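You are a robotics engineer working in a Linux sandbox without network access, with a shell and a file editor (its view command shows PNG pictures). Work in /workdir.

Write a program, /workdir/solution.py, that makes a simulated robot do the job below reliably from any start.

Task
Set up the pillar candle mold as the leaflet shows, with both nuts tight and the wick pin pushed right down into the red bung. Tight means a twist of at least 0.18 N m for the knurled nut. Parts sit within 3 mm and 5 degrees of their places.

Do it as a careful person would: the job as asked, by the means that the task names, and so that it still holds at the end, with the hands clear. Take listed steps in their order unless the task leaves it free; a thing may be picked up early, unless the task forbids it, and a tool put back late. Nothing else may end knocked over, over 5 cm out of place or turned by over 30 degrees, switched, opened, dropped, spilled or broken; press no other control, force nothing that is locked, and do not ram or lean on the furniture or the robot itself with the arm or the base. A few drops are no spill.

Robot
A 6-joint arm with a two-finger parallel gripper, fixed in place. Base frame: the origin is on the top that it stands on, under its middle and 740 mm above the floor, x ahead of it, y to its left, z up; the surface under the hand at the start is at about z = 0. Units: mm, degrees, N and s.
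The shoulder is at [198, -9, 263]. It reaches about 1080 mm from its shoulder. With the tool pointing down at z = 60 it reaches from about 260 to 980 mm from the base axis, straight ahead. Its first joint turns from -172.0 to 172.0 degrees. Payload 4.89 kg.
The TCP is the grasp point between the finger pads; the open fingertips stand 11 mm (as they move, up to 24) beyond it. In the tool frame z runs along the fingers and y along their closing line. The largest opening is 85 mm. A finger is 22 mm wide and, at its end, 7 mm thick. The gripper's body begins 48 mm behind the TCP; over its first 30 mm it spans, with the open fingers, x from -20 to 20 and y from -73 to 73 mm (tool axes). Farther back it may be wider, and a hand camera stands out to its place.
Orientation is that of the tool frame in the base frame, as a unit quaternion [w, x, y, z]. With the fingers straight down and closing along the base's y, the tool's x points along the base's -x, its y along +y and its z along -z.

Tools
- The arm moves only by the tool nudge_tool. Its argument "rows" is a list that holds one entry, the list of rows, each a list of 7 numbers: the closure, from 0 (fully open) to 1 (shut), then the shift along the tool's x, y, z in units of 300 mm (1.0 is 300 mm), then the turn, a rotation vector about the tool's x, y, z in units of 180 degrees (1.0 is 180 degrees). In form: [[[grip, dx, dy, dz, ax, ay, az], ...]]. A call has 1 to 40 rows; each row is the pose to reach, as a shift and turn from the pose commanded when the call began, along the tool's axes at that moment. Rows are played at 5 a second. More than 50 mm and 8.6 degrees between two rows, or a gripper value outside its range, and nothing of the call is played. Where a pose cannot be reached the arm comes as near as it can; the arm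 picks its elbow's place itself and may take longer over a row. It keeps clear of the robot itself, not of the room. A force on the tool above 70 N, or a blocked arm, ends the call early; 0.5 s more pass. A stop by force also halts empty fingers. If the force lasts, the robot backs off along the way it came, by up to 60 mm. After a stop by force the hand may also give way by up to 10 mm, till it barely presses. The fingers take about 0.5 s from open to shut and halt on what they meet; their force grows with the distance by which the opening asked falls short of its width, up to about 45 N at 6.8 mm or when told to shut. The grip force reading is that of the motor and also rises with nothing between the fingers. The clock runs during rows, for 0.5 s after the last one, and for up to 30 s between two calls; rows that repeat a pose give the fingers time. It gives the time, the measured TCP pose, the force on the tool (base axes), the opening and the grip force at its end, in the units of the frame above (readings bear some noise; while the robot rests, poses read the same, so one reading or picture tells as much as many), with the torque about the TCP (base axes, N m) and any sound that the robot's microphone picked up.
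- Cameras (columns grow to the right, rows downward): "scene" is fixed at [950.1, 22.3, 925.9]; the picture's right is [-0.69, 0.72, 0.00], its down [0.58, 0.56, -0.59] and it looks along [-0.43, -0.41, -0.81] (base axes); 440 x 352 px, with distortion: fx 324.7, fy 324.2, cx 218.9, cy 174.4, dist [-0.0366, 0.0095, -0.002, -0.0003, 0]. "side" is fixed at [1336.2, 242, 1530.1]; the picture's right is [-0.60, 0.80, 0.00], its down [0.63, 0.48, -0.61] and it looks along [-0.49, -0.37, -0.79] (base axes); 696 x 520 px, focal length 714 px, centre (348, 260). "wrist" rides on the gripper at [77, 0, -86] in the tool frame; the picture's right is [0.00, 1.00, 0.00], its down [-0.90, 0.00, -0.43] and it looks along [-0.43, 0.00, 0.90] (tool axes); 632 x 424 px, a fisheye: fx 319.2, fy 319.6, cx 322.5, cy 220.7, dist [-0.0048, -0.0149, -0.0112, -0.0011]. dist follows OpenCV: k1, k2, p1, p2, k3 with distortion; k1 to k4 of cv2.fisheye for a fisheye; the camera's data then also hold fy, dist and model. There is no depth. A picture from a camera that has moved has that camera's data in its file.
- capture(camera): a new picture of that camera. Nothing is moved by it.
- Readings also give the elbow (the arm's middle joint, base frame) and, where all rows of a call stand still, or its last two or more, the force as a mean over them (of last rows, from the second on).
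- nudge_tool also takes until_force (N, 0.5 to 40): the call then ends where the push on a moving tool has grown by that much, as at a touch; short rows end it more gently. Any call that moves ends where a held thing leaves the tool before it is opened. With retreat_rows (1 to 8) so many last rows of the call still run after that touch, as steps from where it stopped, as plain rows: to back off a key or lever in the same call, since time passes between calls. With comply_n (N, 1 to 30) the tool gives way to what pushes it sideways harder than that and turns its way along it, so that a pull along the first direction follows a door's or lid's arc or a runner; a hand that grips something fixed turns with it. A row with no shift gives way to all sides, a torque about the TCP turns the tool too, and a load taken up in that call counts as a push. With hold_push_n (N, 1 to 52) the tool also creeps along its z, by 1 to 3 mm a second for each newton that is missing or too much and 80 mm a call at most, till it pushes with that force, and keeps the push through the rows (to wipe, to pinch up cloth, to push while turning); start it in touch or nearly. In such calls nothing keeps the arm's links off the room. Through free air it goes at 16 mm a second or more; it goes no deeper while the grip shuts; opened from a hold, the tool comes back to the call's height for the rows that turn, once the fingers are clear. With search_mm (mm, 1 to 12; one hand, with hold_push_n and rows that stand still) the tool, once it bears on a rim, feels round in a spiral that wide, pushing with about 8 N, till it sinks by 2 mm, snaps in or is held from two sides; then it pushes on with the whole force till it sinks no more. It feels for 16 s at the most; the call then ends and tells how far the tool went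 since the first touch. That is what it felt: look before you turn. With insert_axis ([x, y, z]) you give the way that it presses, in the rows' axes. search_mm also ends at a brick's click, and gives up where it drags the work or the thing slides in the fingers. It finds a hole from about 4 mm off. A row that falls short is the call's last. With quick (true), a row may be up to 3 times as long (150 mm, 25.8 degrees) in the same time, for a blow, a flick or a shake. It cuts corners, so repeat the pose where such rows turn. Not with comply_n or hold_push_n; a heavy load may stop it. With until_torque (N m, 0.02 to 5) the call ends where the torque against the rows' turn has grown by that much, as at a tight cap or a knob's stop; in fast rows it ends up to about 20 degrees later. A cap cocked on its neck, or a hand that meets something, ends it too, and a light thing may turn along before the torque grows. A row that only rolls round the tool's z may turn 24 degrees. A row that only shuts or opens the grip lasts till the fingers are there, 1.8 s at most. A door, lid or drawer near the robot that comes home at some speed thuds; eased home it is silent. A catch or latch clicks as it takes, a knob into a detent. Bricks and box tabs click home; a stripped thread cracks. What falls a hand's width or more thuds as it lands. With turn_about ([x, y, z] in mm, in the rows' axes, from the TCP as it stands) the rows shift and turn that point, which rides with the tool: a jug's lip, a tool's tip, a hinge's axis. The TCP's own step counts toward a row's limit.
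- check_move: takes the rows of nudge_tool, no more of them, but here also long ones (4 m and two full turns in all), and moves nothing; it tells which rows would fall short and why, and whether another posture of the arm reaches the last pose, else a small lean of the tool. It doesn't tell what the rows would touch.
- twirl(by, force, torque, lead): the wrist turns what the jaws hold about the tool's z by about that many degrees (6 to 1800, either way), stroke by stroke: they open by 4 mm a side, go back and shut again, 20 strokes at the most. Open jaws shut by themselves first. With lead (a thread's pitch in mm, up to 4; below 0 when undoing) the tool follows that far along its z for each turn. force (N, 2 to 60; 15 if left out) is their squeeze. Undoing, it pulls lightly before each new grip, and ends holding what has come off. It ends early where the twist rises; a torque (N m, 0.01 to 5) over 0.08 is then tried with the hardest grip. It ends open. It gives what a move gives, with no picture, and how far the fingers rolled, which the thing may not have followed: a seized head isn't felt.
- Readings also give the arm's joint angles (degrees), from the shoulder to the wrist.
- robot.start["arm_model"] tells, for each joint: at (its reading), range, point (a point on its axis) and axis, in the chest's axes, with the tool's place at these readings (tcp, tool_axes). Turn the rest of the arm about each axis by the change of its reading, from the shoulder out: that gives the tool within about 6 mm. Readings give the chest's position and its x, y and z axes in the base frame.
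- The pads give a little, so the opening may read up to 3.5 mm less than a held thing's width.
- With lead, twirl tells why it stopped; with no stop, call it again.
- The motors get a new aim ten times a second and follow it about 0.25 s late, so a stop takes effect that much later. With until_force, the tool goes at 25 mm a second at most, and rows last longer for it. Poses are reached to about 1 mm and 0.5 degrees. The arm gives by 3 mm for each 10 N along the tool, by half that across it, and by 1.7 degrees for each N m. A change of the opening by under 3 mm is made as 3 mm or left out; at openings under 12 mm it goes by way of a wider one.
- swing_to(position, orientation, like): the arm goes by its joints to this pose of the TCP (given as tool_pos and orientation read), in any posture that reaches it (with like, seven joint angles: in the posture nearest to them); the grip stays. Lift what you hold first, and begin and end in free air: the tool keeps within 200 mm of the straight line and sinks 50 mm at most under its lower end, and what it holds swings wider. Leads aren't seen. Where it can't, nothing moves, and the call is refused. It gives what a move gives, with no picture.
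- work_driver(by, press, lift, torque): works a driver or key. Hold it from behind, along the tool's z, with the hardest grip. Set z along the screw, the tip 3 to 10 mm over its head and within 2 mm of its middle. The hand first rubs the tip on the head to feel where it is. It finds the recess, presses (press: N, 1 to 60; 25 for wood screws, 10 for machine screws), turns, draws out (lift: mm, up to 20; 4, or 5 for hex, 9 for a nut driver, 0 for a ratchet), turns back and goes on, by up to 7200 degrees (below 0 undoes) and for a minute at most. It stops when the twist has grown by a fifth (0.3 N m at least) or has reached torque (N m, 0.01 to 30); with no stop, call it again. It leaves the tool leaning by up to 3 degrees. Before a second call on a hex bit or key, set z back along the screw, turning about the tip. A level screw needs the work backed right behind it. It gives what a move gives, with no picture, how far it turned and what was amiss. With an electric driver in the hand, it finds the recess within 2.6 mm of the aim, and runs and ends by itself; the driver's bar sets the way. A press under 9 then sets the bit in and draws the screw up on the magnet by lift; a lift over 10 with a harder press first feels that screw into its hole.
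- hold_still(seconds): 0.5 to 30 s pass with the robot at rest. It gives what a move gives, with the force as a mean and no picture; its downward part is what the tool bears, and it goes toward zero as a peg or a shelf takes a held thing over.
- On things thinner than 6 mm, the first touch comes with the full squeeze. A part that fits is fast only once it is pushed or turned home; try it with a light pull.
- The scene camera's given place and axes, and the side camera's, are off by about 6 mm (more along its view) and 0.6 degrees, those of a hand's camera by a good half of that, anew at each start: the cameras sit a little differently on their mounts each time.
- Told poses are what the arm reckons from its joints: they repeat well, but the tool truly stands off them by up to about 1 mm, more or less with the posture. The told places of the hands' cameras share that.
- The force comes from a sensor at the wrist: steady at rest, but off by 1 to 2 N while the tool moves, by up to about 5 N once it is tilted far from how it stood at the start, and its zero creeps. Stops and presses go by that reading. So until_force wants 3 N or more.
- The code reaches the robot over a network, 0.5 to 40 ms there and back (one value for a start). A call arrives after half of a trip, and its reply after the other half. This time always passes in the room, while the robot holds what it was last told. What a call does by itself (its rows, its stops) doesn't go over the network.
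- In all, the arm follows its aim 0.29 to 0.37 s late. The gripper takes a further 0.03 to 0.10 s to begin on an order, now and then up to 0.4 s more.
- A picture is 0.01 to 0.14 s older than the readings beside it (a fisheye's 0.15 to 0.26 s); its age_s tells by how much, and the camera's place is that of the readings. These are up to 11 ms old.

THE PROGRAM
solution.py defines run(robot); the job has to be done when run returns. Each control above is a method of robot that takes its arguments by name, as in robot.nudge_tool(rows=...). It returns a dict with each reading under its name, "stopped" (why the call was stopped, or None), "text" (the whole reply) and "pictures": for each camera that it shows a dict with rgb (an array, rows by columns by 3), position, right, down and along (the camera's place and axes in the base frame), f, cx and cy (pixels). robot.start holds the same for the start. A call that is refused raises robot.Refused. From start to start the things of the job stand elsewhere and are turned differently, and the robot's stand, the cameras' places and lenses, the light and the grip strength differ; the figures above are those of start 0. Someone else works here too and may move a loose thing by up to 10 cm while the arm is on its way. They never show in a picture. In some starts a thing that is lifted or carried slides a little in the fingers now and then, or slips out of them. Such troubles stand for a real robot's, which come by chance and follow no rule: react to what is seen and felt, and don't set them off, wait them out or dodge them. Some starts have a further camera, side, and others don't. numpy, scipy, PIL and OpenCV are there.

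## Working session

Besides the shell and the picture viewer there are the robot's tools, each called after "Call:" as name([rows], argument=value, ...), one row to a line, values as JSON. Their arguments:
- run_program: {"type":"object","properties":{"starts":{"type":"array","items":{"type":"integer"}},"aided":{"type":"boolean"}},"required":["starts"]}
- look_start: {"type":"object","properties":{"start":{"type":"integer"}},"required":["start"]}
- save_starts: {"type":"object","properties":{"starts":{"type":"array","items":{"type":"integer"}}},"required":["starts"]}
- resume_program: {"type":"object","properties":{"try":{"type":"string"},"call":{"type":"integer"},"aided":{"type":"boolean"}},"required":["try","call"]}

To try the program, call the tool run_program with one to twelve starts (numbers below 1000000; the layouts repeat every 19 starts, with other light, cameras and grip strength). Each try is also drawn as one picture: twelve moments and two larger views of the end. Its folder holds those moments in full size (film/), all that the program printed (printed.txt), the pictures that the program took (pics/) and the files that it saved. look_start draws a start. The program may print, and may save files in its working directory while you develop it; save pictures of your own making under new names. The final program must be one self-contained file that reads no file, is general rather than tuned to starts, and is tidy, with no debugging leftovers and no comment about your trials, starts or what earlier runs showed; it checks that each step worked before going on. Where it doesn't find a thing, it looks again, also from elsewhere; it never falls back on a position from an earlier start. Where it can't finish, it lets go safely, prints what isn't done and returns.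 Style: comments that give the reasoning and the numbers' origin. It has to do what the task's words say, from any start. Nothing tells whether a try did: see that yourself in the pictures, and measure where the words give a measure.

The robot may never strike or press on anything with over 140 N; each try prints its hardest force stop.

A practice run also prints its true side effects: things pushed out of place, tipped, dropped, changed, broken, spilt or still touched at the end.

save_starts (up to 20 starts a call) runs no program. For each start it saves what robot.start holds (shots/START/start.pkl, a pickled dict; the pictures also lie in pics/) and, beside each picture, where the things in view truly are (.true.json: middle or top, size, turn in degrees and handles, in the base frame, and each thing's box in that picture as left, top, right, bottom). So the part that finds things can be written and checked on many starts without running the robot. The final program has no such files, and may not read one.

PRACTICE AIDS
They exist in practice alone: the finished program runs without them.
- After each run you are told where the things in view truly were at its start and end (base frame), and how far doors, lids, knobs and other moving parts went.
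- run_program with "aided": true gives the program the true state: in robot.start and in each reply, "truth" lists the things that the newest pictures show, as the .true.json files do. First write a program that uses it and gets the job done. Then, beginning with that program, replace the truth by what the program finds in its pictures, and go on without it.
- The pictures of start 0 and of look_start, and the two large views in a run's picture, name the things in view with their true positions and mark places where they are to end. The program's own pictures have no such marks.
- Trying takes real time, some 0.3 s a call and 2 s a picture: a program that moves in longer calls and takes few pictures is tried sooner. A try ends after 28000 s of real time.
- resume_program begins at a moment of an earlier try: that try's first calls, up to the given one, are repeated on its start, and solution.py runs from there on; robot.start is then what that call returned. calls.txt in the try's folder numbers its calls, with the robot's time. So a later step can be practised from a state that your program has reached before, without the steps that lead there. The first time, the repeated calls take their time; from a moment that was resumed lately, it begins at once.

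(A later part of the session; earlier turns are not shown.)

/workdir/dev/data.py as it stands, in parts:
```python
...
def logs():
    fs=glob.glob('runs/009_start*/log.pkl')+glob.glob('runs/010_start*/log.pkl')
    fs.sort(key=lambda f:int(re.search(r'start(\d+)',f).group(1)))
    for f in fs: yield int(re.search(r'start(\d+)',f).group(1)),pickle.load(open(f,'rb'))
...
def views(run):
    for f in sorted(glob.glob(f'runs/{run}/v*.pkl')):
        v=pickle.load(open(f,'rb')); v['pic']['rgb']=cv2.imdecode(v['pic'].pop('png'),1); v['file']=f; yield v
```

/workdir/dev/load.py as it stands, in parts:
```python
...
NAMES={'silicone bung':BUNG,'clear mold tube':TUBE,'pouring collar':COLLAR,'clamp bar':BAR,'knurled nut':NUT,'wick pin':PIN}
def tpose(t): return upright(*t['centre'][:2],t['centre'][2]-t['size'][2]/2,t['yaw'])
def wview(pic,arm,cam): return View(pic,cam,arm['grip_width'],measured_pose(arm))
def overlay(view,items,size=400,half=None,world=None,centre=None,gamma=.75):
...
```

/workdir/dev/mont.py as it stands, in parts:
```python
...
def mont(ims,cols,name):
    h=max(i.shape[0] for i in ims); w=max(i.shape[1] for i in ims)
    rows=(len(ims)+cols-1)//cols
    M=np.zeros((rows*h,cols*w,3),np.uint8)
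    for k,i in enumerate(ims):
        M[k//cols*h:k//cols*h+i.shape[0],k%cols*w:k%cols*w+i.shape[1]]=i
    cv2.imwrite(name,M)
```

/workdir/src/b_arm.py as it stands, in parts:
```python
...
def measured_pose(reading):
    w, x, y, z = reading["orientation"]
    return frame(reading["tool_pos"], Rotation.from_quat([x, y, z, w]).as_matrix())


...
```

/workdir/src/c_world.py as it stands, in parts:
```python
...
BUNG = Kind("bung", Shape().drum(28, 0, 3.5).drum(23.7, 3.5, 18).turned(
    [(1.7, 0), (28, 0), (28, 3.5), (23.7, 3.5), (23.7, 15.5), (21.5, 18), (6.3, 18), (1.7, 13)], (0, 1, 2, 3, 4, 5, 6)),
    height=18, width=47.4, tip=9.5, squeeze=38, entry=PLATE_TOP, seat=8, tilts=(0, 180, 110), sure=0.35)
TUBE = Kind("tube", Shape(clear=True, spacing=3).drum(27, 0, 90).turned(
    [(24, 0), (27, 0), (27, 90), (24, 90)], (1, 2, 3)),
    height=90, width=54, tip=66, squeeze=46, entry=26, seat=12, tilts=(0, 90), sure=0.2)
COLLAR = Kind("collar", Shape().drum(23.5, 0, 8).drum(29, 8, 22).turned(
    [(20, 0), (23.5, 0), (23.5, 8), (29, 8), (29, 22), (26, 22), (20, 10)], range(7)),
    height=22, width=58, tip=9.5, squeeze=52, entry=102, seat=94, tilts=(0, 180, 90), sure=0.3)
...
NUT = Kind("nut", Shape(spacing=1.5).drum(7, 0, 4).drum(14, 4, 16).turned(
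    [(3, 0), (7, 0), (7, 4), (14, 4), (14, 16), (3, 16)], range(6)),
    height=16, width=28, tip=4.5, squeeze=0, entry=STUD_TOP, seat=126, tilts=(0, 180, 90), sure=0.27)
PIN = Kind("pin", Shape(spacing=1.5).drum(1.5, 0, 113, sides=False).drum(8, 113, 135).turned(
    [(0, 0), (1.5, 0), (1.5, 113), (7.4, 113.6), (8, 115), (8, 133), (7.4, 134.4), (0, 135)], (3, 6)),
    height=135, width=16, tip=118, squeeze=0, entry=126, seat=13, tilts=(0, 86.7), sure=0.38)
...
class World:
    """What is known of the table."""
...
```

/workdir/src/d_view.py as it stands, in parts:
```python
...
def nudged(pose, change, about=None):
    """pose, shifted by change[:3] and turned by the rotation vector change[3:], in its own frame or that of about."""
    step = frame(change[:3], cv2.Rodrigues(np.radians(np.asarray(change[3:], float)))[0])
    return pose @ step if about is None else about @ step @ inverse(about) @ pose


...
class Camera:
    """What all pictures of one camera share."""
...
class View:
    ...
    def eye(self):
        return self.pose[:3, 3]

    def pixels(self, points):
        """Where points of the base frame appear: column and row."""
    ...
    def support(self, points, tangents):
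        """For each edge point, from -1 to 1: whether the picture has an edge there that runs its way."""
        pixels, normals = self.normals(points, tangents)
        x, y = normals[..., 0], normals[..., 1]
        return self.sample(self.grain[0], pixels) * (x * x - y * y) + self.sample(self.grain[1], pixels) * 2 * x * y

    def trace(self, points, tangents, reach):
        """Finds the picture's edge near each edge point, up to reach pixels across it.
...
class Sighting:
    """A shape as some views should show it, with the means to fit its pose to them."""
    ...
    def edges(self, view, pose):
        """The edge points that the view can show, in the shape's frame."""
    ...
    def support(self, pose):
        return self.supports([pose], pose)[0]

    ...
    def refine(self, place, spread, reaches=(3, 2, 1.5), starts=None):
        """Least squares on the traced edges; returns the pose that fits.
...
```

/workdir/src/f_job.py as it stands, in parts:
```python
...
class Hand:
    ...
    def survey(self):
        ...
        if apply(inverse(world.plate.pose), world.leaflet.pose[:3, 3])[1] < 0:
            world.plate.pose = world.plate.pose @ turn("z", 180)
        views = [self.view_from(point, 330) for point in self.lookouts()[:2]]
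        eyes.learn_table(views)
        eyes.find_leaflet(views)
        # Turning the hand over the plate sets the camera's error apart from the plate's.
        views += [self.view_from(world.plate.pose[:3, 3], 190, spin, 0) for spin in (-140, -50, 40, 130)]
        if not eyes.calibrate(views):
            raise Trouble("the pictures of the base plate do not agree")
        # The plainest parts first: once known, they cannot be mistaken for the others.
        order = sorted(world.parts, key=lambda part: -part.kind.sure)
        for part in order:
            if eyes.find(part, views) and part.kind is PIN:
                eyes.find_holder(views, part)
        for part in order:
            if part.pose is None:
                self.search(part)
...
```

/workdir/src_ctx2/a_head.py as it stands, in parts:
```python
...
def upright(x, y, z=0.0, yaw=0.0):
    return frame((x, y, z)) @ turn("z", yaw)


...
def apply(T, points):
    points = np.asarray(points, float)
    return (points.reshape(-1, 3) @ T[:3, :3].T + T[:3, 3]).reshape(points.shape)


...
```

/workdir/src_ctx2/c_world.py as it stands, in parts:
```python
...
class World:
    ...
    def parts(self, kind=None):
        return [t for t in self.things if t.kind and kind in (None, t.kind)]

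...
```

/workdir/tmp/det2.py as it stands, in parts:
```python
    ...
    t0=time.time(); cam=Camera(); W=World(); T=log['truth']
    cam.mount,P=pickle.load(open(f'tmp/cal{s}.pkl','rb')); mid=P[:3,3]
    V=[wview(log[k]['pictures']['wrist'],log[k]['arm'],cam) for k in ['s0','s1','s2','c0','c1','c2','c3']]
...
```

Call:
run_program(starts=[0,2], aided=true)

```text
start 0: the program ran to its end; ended at 737 s after 323 calls; force stops 0; side effects: none; picture: runs/016_start0/film.png
truly, at the start (base frame, mm): silicone bung middle [733.0, -241.0, 9.0], turned 62.0 degrees; clear mold tube middle [637.0, -203.0, 45.0], turned 74.0 degrees; pouring collar middle [787.0, -344.0, 11.0], turned -18.0 degrees; clamp bar middle [332.0, -263.0, 5.0], turned -173.0 degrees; wick pin middle [401.0, -415.0, 73.0], turned 180.0 degrees; knurled nut middle [483.0, -285.0, 8.0], turned 155.0 degrees; knurled nut middle [339.0, -407.0, 8.0], turned -27.0 degrees; short cream pillar candle middle [33.0, -652.0, 30.0], turned 165.0 degrees; tall cream pillar candle middle [-50.0, -674.0, 40.0], turned -171.0 degrees
truly, at the end (base frame, mm): silicone bung middle [601.0, -335.0, 17.0], turned -2.0 degrees; clear mold tube middle [601.0, -335.0, 57.0], turned 63.0 degrees; pouring collar middle [601.0, -335.0, 105.0], turned -18.0 degrees; clamp bar middle [600.0, -334.0, 121.0], turned 180.0 degrees; wick pin middle [401.0, -415.0, 73.0], turned 180.0 degrees; knurled nut middle [656.0, -334.0, 140.0], turned 127.0 degrees; knurled nut middle [339.0, -407.0, 8.0], turned -27.0 degrees; leaflet middle [666.0, -575.0, 133.0], turned 178.0 degrees
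Not done: there is no room to take the nut

start 2: the program ran to its end; ended at 654 s after 252 calls; force stops 0; side effects: none; picture: runs/016_start2/film.png
truly, at the start (base frame, mm): silicone bung middle [548.0, -70.0, 9.0], turned -20.0 degrees; clear mold tube middle [667.0, -114.0, 45.0], turned 156.0 degrees; pouring collar middle [797.0, -244.0, 11.0], turned 112.0 degrees; clamp bar middle [363.0, -104.0, 5.0], turned 61.0 degrees; wick pin middle [301.0, -315.0, 73.0], turned 180.0 degrees; knurled nut middle [334.0, -216.0, 8.0], turned -23.0 degrees; knurled nut middle [273.0, -364.0, 8.0], turned 56.0 degrees; leaflet middle [550.0, -470.0, 133.0], turned 173.0 degrees
truly, at the end (base frame, mm): silicone bung middle [501.0, -234.0, 17.0], turned -55.0 degrees; clear mold tube middle [501.0, -234.0, 57.0], turned 136.0 degrees; pouring collar middle [501.0, -234.0, 105.0], turned 102.0 degrees; clamp bar middle [500.0, -234.0, 121.0], turned 0.0 degrees; wick pin middle [301.0, -315.0, 73.0], turned 180.0 degrees; knurled nut middle [556.0, -234.0, 134.0], turned -152.0 degrees; knurled nut middle [444.0, -234.0, 140.0], turned 106.0 degrees; leaflet middle [550.0, -470.0, 133.0], turned 173.0 degrees
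Not done: there is no room to take the nut
```

```bash
cd /workdir && tail -n +12 runs/016_start0/log.txt | head -75 | cut -c1-150; grep -E "bear|press|RAISE|DONE|grope|lower" runs/016_start2/log.txt | head -30 | cut -c1-150
```

```text
  36 plan bung (0.0, 61.4, 'lean', 0, 0) 0.2s
  45 follow bung True v7 q=0.76,0.76 moved 0.9 err[-0.4 -0.3  0. ] tilt0/0
  47 follow bung True v8 q=0.75,0.75 moved 0.1 err[-0.4 -0.2  0. ] tilt0/0
  52 in_hand bung v9 q= w 41.90 d [0.1 0.5 0. ] -0.00 err[ 0.5  0.3 -0.4] tilt0/0
  57 in_hand bung v10 q= w 41.90 d [-0.3 -0.8  0. ] 0.00 err[ 0.5 -0.2  0. ] tilt0/0
  61 in_hand bung v11 q= w 41.90 d [-0.  -0.2  0. ] 0.00 err[ 0.8 -0.7 -0.2] tilt0/0
  65 lower bung True foot 11.45 
  87 bear 51.00 from 2.65 to -3.55 [-3.6  2.5 49.8]  
  90 press bung over -0.35 v12 err[-1.9  1.1  0. ] tilt0/0
  90 plan tube (0.0, 68, 'lean', 0, 0) 0.1s
  94 follow tube True v13 q=0.41,0.23 moved 0.7 err[-1.3 -0.2  0. ] tilt0/0
  96 follow tube True v14 q=0.47,0.45 moved 0.1 err[-1.3 -0.1  0. ] tilt0/0
 101 in_hand tube v15 q= w 54.10 d [-0.   0.2  0. ] 0.00 err[ 1.2  0.4 -0.3] tilt0/0
 105 in_hand tube v16 q= w 54.10 d [ 0.3 -0.8 -0. ] 0.00 err[ 1.4 -0.5 -0.4] tilt0/0
 108 in_hand tube v17 q= w 54.10 d [ 0.2  0.3 -0. ] 0.00 err[ 1.6  0.2 -0.3] tilt0/0
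 113 lower tube True foot 17.39 
 135 bear 51.00 from 5.10 to -0.80 [-2.8  2.7 50.7]  
 140 press tube over -0.30 v18 err[-1.9  1.1  0. ] tilt0/0
 140 plan collar (0.0, 72, 'lean', 0, 0) 0.2s
 143 follow collar True v19 q=0.78,0.77 moved 0.6 err[-1.3  0.1  0. ] tilt0/0
 145 follow collar True v20 q=0.71,0.70 moved 0.3 err[-1.2 -0.2  0. ] tilt0/0
 149 in_hand collar v21 q= w 56.80 d [ 1.  -0.3 -0. ] -0.00 err[ 0.7 -0.3 -0.7] tilt0/0
 154 in_hand collar v22 q= w 56.80 d [-0.3  0.3 -0. ] 0.00 err[ 0.5 -0.2 -0.4] tilt0/0
 156 in_hand collar v23 q= w 56.80 d [ 0.  -0.4 -0. ] 0.00 err[ 0.6 -0.3 -0.2] tilt0/0
 160 lower collar False foot 94.46 
 172 bear 12 from -0.28 to -0.48 [-0.6  1.  12.7]  
 175 press collar over -0.08 v24 err[-1.9  1.1  0. ] tilt0/0
 175 plan bar (0.0, 36, 'lean', 0, 0) 0.1s
 179 follow bar True v25 q=0.76,0.75 moved 1.1 err[-1.  -0.1  0. ] tilt0/0
 182 follow bar True v26 q=0.00,0.50 moved 67.0 err[ 2.3 -0.6  0. ] tilt0/0
 182 plan bar (0.0, 36, 'lean', 0, 0) 0.1s
 185 follow bar True v27 q=0.76,0.74 moved 3.1 err[-0.8 -0.2  0. ] tilt0/0
 185 follow pin False v27 q=0.38,0.38 moved 0.0 err[-1.2 -0.8  0.5] tilt1/0
 187 follow bar True v28 q=0.76,0.73 moved 0.4 err[-0.5 -0.4  0. ] tilt0/0
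 192 in_hand bar v29 q= w 22.10 d [-0.3  0.1  0. ] 0.00 err[ 0.3 -0.3  0. ] tilt0/0
 196 in_hand bar v30 q= w 22.10 d [0.5 0.1 0. ] -0.00 err[0.7 0.4 0. ] tilt0/0
 199 in_hand bar v31 q= w 22.10 d [-0.1 -0.2  0. ] -0.00 err[ 0.9 -0.4 -0.2] tilt0/0
 203 lower bar False foot 115.99 
 210 press bar over -0.25 v32 err[-0.9  0.1  0. ] tilt0/0
 210 plan nut (0.0, 42, 'lean', 0, 0) 0.2s
 213 follow nut True v33 q=0.76,0.76 moved 1.1 err[-0.6  0.1  0. ] tilt0/0
 215 follow nut True v34 q=0.74,0.74 moved 0.2 err[-0.6 -0.1  0. ] tilt0/0
 220 in_hand nut v35 q= w 25.90 d [-4.5  0.1  4.7] -4.90 err[-3.3 -0.2  4.9] tilt0/5
 223 in_hand nut v36 q= w 25.90 d [ 0.2 -0.2  0. ] 0.00 err[-2.8 -0.5  5. ] tilt5/0
 226 in_hand nut v37 q= w 25.90 d [ 0.  -0.1 -0. ] 0.00 err[-3.  -0.6  4.3] tilt5/0
 230 lower nut True foot 135.77 
 236 grope foot 126.67 stopped in row 10: it sank and bears again, or is held from two sides;
 238 RAISE confirm Slipped the nut stands -5 mm off its seat None None [ 656.7 -334.   182. ]
 251 find nut False v39 q=0.25 False
 264 find nut True v41 q=0.28 (array([ 562.9, -402.4,    0. ]), 0)
 264 plan nut (4.0, 42, 'lean', 8, 8) 0.2s
 268 follow nut False v42 q=0.00,0.00 moved 0.0 err[ -93.1  -68.4 -132. ] tilt0/0
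 268 RAISE fetch Slipped the nut is not where it was None None [ 561.4 -405.5  139.7]
 286 find nut False v44 q=0.08 False
 299 find nut True v46 q=0.28 (array([ 563.9, -403.3,    0. ]), 0)
 299 plan nut (4.0, 42, 'lean', 8, 8) 0.2s
 304 follow nut False v47 q=0.00,0.00 moved 0.0 err[ -92.1  -69.3 -132. ] tilt0/0
 304 RAISE fetch Slipped the nut is not where it was None None [ 565.1 -406.1  139.7]
 323 find nut False v49 q=0.09 False
 336 find nut False v51 q=0.26 False
 349 find nut True v53 q=0.33 (array([ 805.1, -381.6,    0. ]), 0)
 349 plan nut (0.0, 42, 'lean', 0, 0) 0.2s
 355 follow nut False v54 q=0.00,0.00 moved 0.0 err[ 149.1  -47.6 -132. ] tilt0/0
 355 RAISE fetch Slipped the nut is not where it was None None [ 805.1 -381.4  138.2]
 368 find nut False v56 q=0.10 False
 381 find nut False v58 q=0.27 False
 394 find nut True v60 q=0.31 (array([ 807.1, -382.2,    0. ]), 0)
 394 plan nut (0.0, 42, 'lean', 0, 0) 0.2s
 400 follow nut False v61 q=0.00,0.00 moved 0.0 err[ 151.1  -48.2 -132. ] tilt0/0
 400 RAISE fetch Slipped the nut is not where it was None None [ 807.  -382.2  137.9]
 413 find nut False v63 q=0.08 False
 426 find nut False v65 q=0.19 False
 439 find nut True v67 q=0.30 (array([ 805.8, -381.3,    0. ]), 0)
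 439 plan nut (0.0, 42, 'lean', 0, 0) 0.2s
 445 follow nut False v68 q=0.00,0.00 moved 0.0 err[ 149.8  -47.3 -132. ] tilt0/0
  66 lower bung False foot 9.35 
  86 bear 51.00 from 0.05 to -3.95 [-3.1  3.6 49.6]  
  89 press bung over -0.65 v12 err[0.2 0.  0. ] tilt0/0
 112 lower tube True foot 19.49 
 136 bear 51.00 from 6.60 to -10.30 [ 0.   0.8 -0.1] stopped in row 3: the held thing left the tool; the commanded pose is  
 140 press tube over -1.90 v18 err[0.2 0.  0. ] tilt0/0
 164 lower collar False foot 94.26 
 175 bear 12 from -0.08 to -0.38 [-2.2  2.1 13.3]  
 178 press collar over -0.48 v24 err[ 0.2 -1.   0. ] tilt0/0
 203 lower bar False foot 115.88 
 210 press bar over -0.45 v30 err[1.2 0.  0. ] tilt0/0
 231 lower nut True foot 139.22 
 234 grope foot 130.52 stopped in row 10: it sank and bears again, or is held from two sides;
 389 lower nut True foot 136.13 
 395 grope foot 127.24 stopped in row 10: it sank and bears again, or is held from two sides;
 398 RAISE confirm Slipped the nut stands -5 mm off its seat None None [ 446.  -234.9  182.2]
 438 RAISE fetch Slipped the nut is not where it was None None [ 278.5 -284.2  139.4]
 478 RAISE fetch Slipped the nut is not where it was None None [ 278.3 -284.6  139.7]
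 518 RAISE fetch Slipped the nut is not where it was None None [ 278.8 -283.8  140.1]
 559 RAISE fetch Slipped the nut is not where it was None None [ 277.6 -284.7  139.2]
 599 RAISE fetch Slipped the nut is not where it was None None [ 282.3 -281.3  139.4]
 640 RAISE fetch Slipped the nut is not where it was None None [ 279.  -283.9  139.4]
 654 RAISE fetch Trouble there is no room to take the nut None None [ 280.3 -287.6  259.6]
```

```bash
cd /workdir && awk '$2>110 && $2<141' runs/016_start2/calls.txt | tr '\n' ';' ; cat >> dev/load.py <<'E'
def vv(v):
    cam=Camera(); cam.mount=v['mount']; cam.table=v['table']; return wview(v['pic'],v['arm'],cam)
def vload(run,i):
    v=pickle.load(open(f'runs/{run}/v{i:03d}.pkl','rb')); v['pic']['rgb']=cv2.imdecode(v['pic'].pop('png'),1); return v
def vworld(v):
    W=World()
    for t,p,f in zip(W.things,v['poses'],v['fitted']): t.pose,t.fitted=p,f
    return W
E
cat > tmp/m3.py <<'E'
exec(open('dev/load.py').read())
ims=[]
for run,i in (('016_start0',34),('016_start0',35),('016_start0',37),('016_start0',38),('016_start2',33),('016_start2',35)):
    k=NUT; v=vload(run,i); w=vv(v); T=measured_pose(v['arm']); t=min([t for t in v['truth'] if NAMES.get(t['name']) is k],key=lambda t:np.linalg.norm(t['centre']-T[:3,3]))
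    p=upright(*t['centre'][:2],t['centre'][2]-k.height/2); p0=p
    p=Sighting(k.shape,[w]).refine(lambda x:nudged(p0,(x[0],x[1],0,0,0,0)),[3,3]); print(v['tag'],t['centre'],t['tilt'],p[:3,3],Sighting(k.shape,[w]).support(p))
    ims.append(overlay(w,[(k.shape,p)],420,gamma=.6))
mont(ims,3,'tmp/a.png')
E
python3 tmp/m3.py
```

```text
62 112.5 s nudge_tool;63 113.7 s nudge_tool;64 114.8 s nudge_tool;65 116.0 s nudge_tool;66 116.9 s nudge_tool;67 118.8 s nudge_tool;68 120.5 s nudge_tool;69 122.1 s nudge_tool;70 123.8 s nudge_tool;71 125.4 s nudge_tool;72 127.7 s nudge_tool;73 129.3 s nudge_tool;74 131.0 s nudge_tool;75 132.6 s nudge_tool;76 134.9 s nudge_tool;77 136.3 s nudge_tool;78 137.7 s nudge_tool;79 138.6 s swing_to;80 139.4 s nudge_tool;81 140.3 s nudge_tool;82 140.3 s capture;fit/fetch [483.0, -285.0, 8.0] 0 [ 482.42 -285.05    0.  ] 0.9207257386536728
fit/fetch/check_hold/in_hand [483.0, -285.0, 8.0] 0 [ 482.95 -285.21    0.  ] 0.7939462919719291
fit/carry/check_hold/in_hand [653.0, -332.0, 165.0] 5 [ 653.04 -332.73  157.  ] 0.6710933334930567
fit/search/view_from [656.0, -334.0, 140.0] 0 [ 655.13 -333.65  132.  ] 0.9188772780342129
fit/fetch/check_hold/in_hand [334.0, -216.0, 8.0] 1 [ 335.71 -215.73    0.  ] 0.7369898918719867
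fit/carry/check_hold/in_hand [554.0, -233.0, 162.0] 4 [ 555.09 -233.44  154.  ] 0.44796959405863357
```

View /workdir/tmp/a.png

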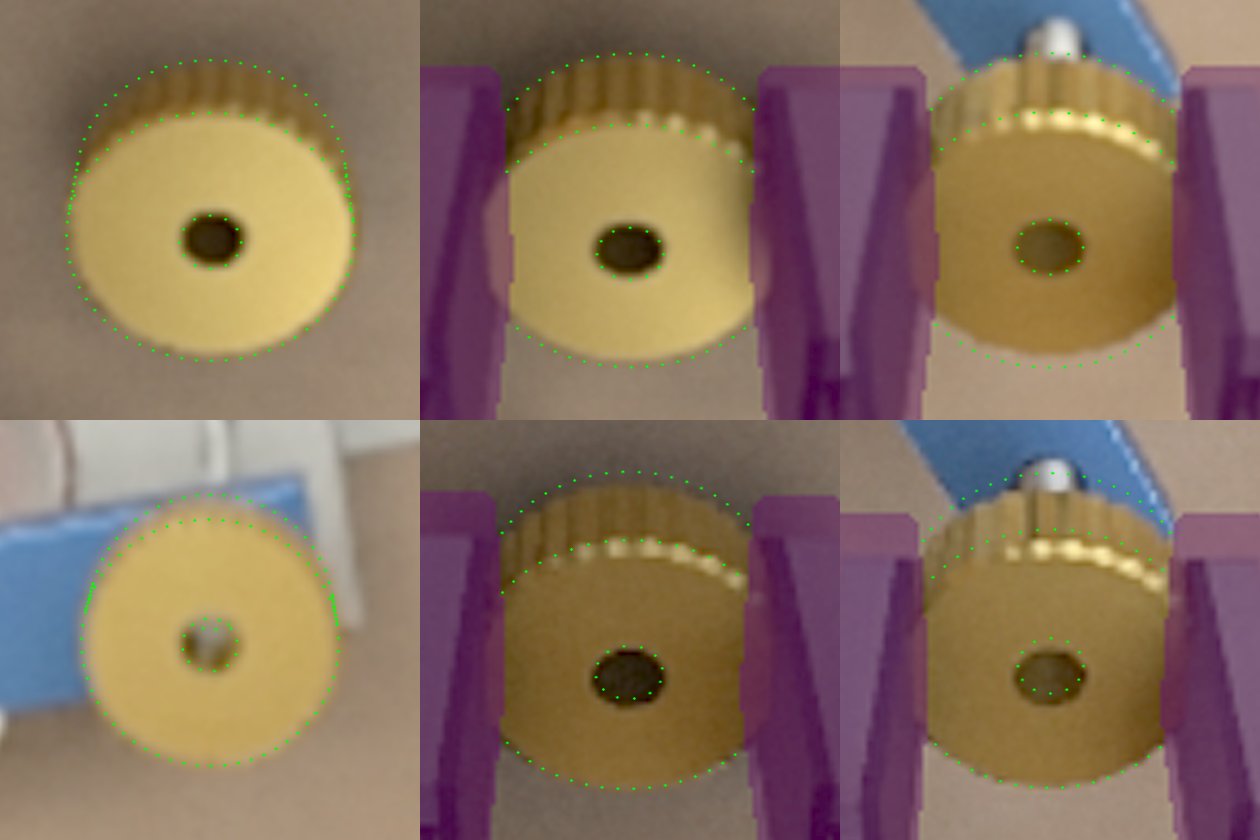

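```bash
cd /workdir && cat > solution.py <<'E'
import numpy as np
from scipy.spatial.transform import Rotation
def run(robot):
    w,x,y,z=robot.start['orientation']; R=Rotation.from_quat([x,y,z,w]).as_matrix(); g=1-42/85
    r=robot.start; print(r['tool_pos'],r['grip_width'])
    for i in range(12):
        f=np.array(r.get('mean force') or r['ft_force']); step=R.T@np.array([.15*f[0],.15*f[1],-np.clip(.35*(51-f[2]),1,3)])
        r=robot.nudge_tool(rows=[[[g,*[float(v) for v in step*min(k,3)/3/300],0,0,0] for k in range(1,6)]])
        print(r['t'],r['tool_pos'],np.round(R.T@np.array(r.get('mean force') or r['ft_force']),1),np.round(R.T@np.array(r['wrist_torque']),2),r['grip_width'],r['grasp_force'],(r['stopped'] or '')[:60])
        robot.capture(camera='wrist')
        if r['stopped']: break
E
cat > tmp/prof.py <<'E'
exec(open('dev/load.py').read())
# per-ring fit of radius and height
data={k.name:[] for k in NAMES.values()}
for s,log in logs():
    cam=Camera(); cam.mount,P=pickle.load(open(f'tmp/cal{s}.pkl','rb'))
    for key,o in log.items():
        if key[0]=='p' and key[1].isdigit():
            k=[k for k in NAMES.values() if k.name==key.split('_')[1]][0]; T=measured_pose(o['arm'])
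            t=min([t for t in log['truth'] if NAMES.get(t['name']) is k],key=lambda t:np.linalg.norm(t['centre']-T[:3,3]))
            if k in (NUT,COLLAR,BUNG,PIN): data[k.name].append((wview(o['pictures']['wrist'],o['arm'],cam),tpose(t)))
near={k.name:[] for k in NAMES.values()}
for run in ('016_start0','016_start2'):
    for v in views(run):
        if v['tag'] in('fit/fetch','fit/fetch/check_hold/in_hand'):
            k=World().parts[v['part']].kind; T=measured_pose(v['arm']); ts=[t for t in v['truth'] if NAMES.get(t['name']) is k and t['centre'][2]<k.height/2+7]
            if ts and T[2,3]<k.height+50 and not(k is BUNG and 'hold' in v['tag']):
                t=min(ts,key=lambda t:np.linalg.norm(t['centre']-T[:3,3]))
                if np.hypot(*(t['centre']-T[:3,3])[:2])<20: near[k.name].append((vv(v),tpose(t)))
R={'nut':[(14,16),(3,16),(14,4)],'collar':[(29,22),(26,22),(29,8),(20,10),(20,0)],'bung':[(21.5,18),(6.3,18),(23.7,15.5),(23.7,3.5),(28,3.5),(28,0)],'tube':[(27,90),(24,90),(27,0)],'pin':[(7.4,134.4),(7.4,113.6)]}
for label,D in (('far',data),('near',near)):
  for k in (NUT,COLLAR,BUNG,TUBE,PIN):
    out=[]
    for w,p0 in D[k.name]:
        p=Sighting(k.shape,[w]).refine(lambda x:nudged(p0,(x[0],x[1],0,0,0,0)),[3,3]); row=[]
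        P,Tn=Sighting(k.shape,[w]).edges(w,p)
        for r,z in R[k.name]:
            m=(abs(np.hypot(P[:,0],P[:,1])-r)<.01)&(abs(P[:,2]-z)<.01)
            if m.sum()<5: row+=[np.nan]*3; continue
            Q=P[m]; f,n,wt=w.trace(apply(p,Q),Tn[m]@p[:3,:3].T,3)
            def res(x): return np.r_[wt*((w.pixels(apply(p,Q*[1+x[0]/r,1+x[0]/r,1]+[0,0,x[1]]))-f)*n).sum(1),x*.1]
            x=least_squares(res,[0.,0.],loss='cauchy',diff_step=None,x_scale=1,jac=lambda x:np.array([(res(x+d)-res(x))/.02 for d in .02*np.eye(2)]).T).x
            row+=[*x,wt.mean()]
        out.append(row)
    if out: print(label,k.name,len(out),' | '.join(f'{rz}: {np.nanmedian(np.array(out)[:,3*i:3*i+3],0)}' for i,rz in enumerate(R[k.name])))
E
python3 tmp/prof.py 2>/dev/null
```

```text
far nut 38 (14, 16): [-0.39 -0.79  1.  ] | (3, 16): [-0.12 -0.03  1.  ] | (14, 4): [-1.02  6.81  0.71]
far collar 19 (29, 22): [ 0.4 -0.5  1. ] | (26, 22): [ 0.   -0.45  0.98] | (29, 8): [ 0.15 11.29  1.  ] | (20, 10): [-0.18  2.66  1.  ] | (20, 0): [ 0.15 -0.58  0.99]
far bung 19 (21.5, 18): [0.55 0.47 0.93] | (6.3, 18): [-0.    0.04  0.96] | (23.7, 15.5): [-0.47  0.23  0.99] | (23.7, 3.5): [-0.48 -2.32  0.83] | (28, 3.5): [ 0.09 -0.86  1.  ] | (28, 0): [0.02 1.72 1.  ]
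far pin 19 (7.4, 134.4): [-0.2   0.47  0.96] | (7.4, 113.6): [0.44 0.36 1.  ]
near nut 6 (14, 16): [-0.01 -0.17  1.  ] | (3, 16): [0.16 0.91 1.  ] | (14, 4): [-0.23  1.86  0.9 ]
near collar 4 (29, 22): [0.29 0.39 1.  ] | (26, 22): [0.09 0.36 0.87] | (29, 8): [ 0.19 -0.02  1.  ] | (20, 10): [-0.05  2.86  0.69] | (20, 0): [0.12 0.11 0.85]
near bung 2 (21.5, 18): [0.3  0.36 0.92] | (6.3, 18): [0.13 0.09 0.91] | (23.7, 15.5): [ 0.01 -0.04  0.99] | (23.7, 3.5): [-0.28 -0.45  0.9 ] | (28, 3.5): [0.31 0.04 1.  ] | (28, 0): [0.15 1.71 1.  ]
near tube 4 (27, 90): [0.13 0.72 0.83] | (24, 90): [ 0.29 -0.55  0.68] | (27, 0): [0.3  1.8  0.28]
```

Call:
resume_program(try="016_start2", call=67)

```text
start 2: the program ran to its end; ended at 139 s after 22 calls; force stops 0; side effects: mold tube is still touched; picture: runs/017_start2/film.png
truly, at the start (base frame, mm): silicone bung middle [548.0, -70.0, 9.0], turned -20.0 degrees; clear mold tube middle [667.0, -114.0, 45.0], turned 156.0 degrees; pouring collar middle [797.0, -244.0, 11.0], turned 112.0 degrees; clamp bar middle [363.0, -104.0, 5.0], turned 61.0 degrees; wick pin middle [301.0, -315.0, 73.0], turned 180.0 degrees; knurled nut middle [334.0, -216.0, 8.0], turned -23.0 degrees; knurled nut middle [273.0, -364.0, 8.0], turned 56.0 degrees; leaflet middle [550.0, -470.0, 133.0], turned 173.0 degrees
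truly, at the end (base frame, mm): silicone bung middle [500.0, -236.0, 21.0], turned -54.0 degrees; clear mold tube middle [495.0, -242.0, 61.0], turned 137.0 degrees; pouring collar middle [797.0, -244.0, 11.0], turned 112.0 degrees; clamp bar middle [363.0, -104.0, 5.0], turned 61.0 degrees; wick pin middle [301.0, -315.0, 73.0], turned 180.0 degrees; knurled nut middle [334.0, -216.0, 8.0], turned -23.0 degrees; knurled nut middle [273.0, -364.0, 8.0], turned 56.0 degrees; leaflet middle [550.0, -470.0, 133.0], turned 173.0 degrees
[501.3, -234.0, 130.9] 42.6
120.5 [501.3, -234.0, 130.8] [ 1.6  0.3 -7.8] [-0.06  0.09  0.  ] 42.6 0.1 
122.2 [502.2, -234.2, 130.3] [  0.8  -0.2 -14.5] [0.05 0.09 0.02] 42.9 2.6 
123.8 [501.7, -234.3, 128.1] [  0.4   0.9 -15.9] [0.   0.18 0.  ] 42.9 3.1 
125.5 [501.7, -233.6, 125.1] [  0.8   0.3 -16.1] [ 0.03  0.15 -0.01] 43.3 3.2 
127.2 [501.4, -233.1, 124.2] [  3.4   1.4 -22.2] [-0.11  0.21 -0.01] 39.5 5.8 
128.9 [501.4, -233.3, 124.1] [  4.9   3.1 -29.3] [-0.14  0.21 -0.01] 39.5 6.6 
130.6 [501.5, -233.1, 124.0] [  5.5   1.7 -36.4] [-0.16  0.23 -0.04] 39.9 7.4 
132.3 [501.6, -232.9, 123.8] [  3.6   1.8 -42.9] [-0.09  0.26  0.  ] 40.7 9.7 
134.0 [501.7, -232.8, 123.7] [  4.9   2.3 -48.1] [-0.03  0.28  0.  ] 41.0 11.0 
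136.3 [502.2, -232.1, 123.1] [  1.3   3.1 -46.2] [-0.11  0.19 -0.02] 41.4 12.6 
139.0 [499.7, -228.7, 104.1] [ -0.4   8.2 -24. ] [ 0.01 -0.03  0.02] 46.0 1.1 stopped in row 5: the held thing left the tool; the commande
```

```bash
cd /workdir && awk '$2>108 && $2<116' runs/016_start0/calls.txt | tr '\n' ';' ; cat > solution.py <<'E'
import numpy as np
from scipy.spatial.transform import Rotation
def run(robot):
    w,x,y,z=robot.start['orientation']; R=Rotation.from_quat([x,y,z,w]).as_matrix(); g=1
    r=robot.start; print(r['tool_pos'],r['grip_width'])
    r=robot.nudge_tool(rows=[[[g,0,0,0,0,0,0]]*2]); print(r['grip_width'],r['grasp_force'])
    for i in range(26):
        f=np.array(r.get('mean force') or r['ft_force']); step=R.T@np.array([.15*f[0],.15*f[1],-np.clip(.35*(52-f[2]),1,3)])
        if f[2]>50: break
        r=robot.nudge_tool(rows=[[[g,*[float(v) for v in step*min(k,3)/3/300],0,0,0] for k in range(1,6)]])
        t=[t for t in robot.capture(camera='wrist')['truth'] if 'tube' in t['name']][0]
        print(r['tool_pos'][2],np.round(R.T@np.array(r.get('mean force') or r['ft_force'])),r['grip_width'],r['grasp_force'],t['centre'][2],t['tilt'],(r['stopped'] or '')[:60])
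        if r['stopped']: break
E
```

```text
61 108.3 s nudge_tool;62 108.3 s capture;63 109.6 s nudge_tool;64 113.1 s nudge_tool;65 114.3 s nudge_tool;66 115.3 s nudge_tool;
```

Call:
resume_program(try="016_start0", call=64, aided=true)

```text
start 0: the program ran to its end; ended at 145 s after 39 calls; force stops 0; side effects: mold tube is still touched; picture: runs/018_start0/film.png
truly, at the start (base frame, mm): silicone bung middle [733.0, -241.0, 9.0], turned 62.0 degrees; clear mold tube middle [637.0, -203.0, 45.0], turned 74.0 degrees; pouring collar middle [787.0, -344.0, 11.0], turned -18.0 degrees; clamp bar middle [332.0, -263.0, 5.0], turned -173.0 degrees; wick pin middle [401.0, -415.0, 73.0], turned 180.0 degrees; knurled nut middle [483.0, -285.0, 8.0], turned 155.0 degrees; knurled nut middle [339.0, -407.0, 8.0], turned -27.0 degrees; short cream pillar candle middle [33.0, -652.0, 30.0], turned 165.0 degrees; tall cream pillar candle middle [-50.0, -674.0, 40.0], turned -171.0 degrees
truly, at the end (base frame, mm): silicone bung middle [601.0, -335.0, 17.0], turned -2.0 degrees; clear mold tube middle [601.0, -335.0, 57.0], turned 64.0 degrees; pouring collar middle [787.0, -344.0, 11.0], turned -18.0 degrees; clamp bar middle [332.0, -263.0, 5.0], turned -173.0 degrees; wick pin middle [401.0, -415.0, 73.0], turned 180.0 degrees; knurled nut middle [483.0, -285.0, 8.0], turned 155.0 degrees; knurled nut middle [339.0, -407.0, 8.0], turned -27.0 degrees; leaflet middle [666.0, -575.0, 133.0], turned 178.0 degrees
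[599.9, -334.6, 103.7] 54.1
54.1 43.5
103.8 [ 0. -0. -5.] 54.1 44.0 62.0 0 
103.7 [  0.   0. -11.] 54.1 43.6 62.0 0 
100.6 [  0.   0. -12.] 54.1 44.7 59.0 0 
98.5 [  0.   0. -13.] 54.1 44.4 57.0 0 
98.4 [  3.   0. -20.] 54.1 44.3 57.0 0 
98.0 [  5.   1. -27.] 54.1 43.7 57.0 0 
95.9 [  2.   0. -27.] 54.1 44.5 57.0 0 
93.1 [  0.  -0. -27.] 54.1 44.4 57.0 0 
91.0 [  0.  -0. -27.] 54.1 44.3 57.0 0 
87.6 [  0.  -0. -28.] 54.1 44.5 57.0 0 
84.5 [ -0.  -0. -28.] 54.1 44.0 57.0 0 
81.4 [  0.  -1. -27.] 54.1 44.4 57.0 0 
77.9 [  0.   0. -28.] 54.1 44.0 57.0 0 
75.8 [  0.  -0. -27.] 54.1 44.4 57.0 0 
72.5 [  0.   0. -28.] 54.1 44.6 57.0 0 
72.4 [ -1.   2. -34.] 54.1 44.9 57.0 0 
72.2 [  2.  -0. -41.] 54.1 44.6 57.0 0 
71.7 [  4.   0. -45.] 54.1 44.2 57.0 0 
71.4 [  3.   3. -51.] 54.1 44.3 57.0 0
```

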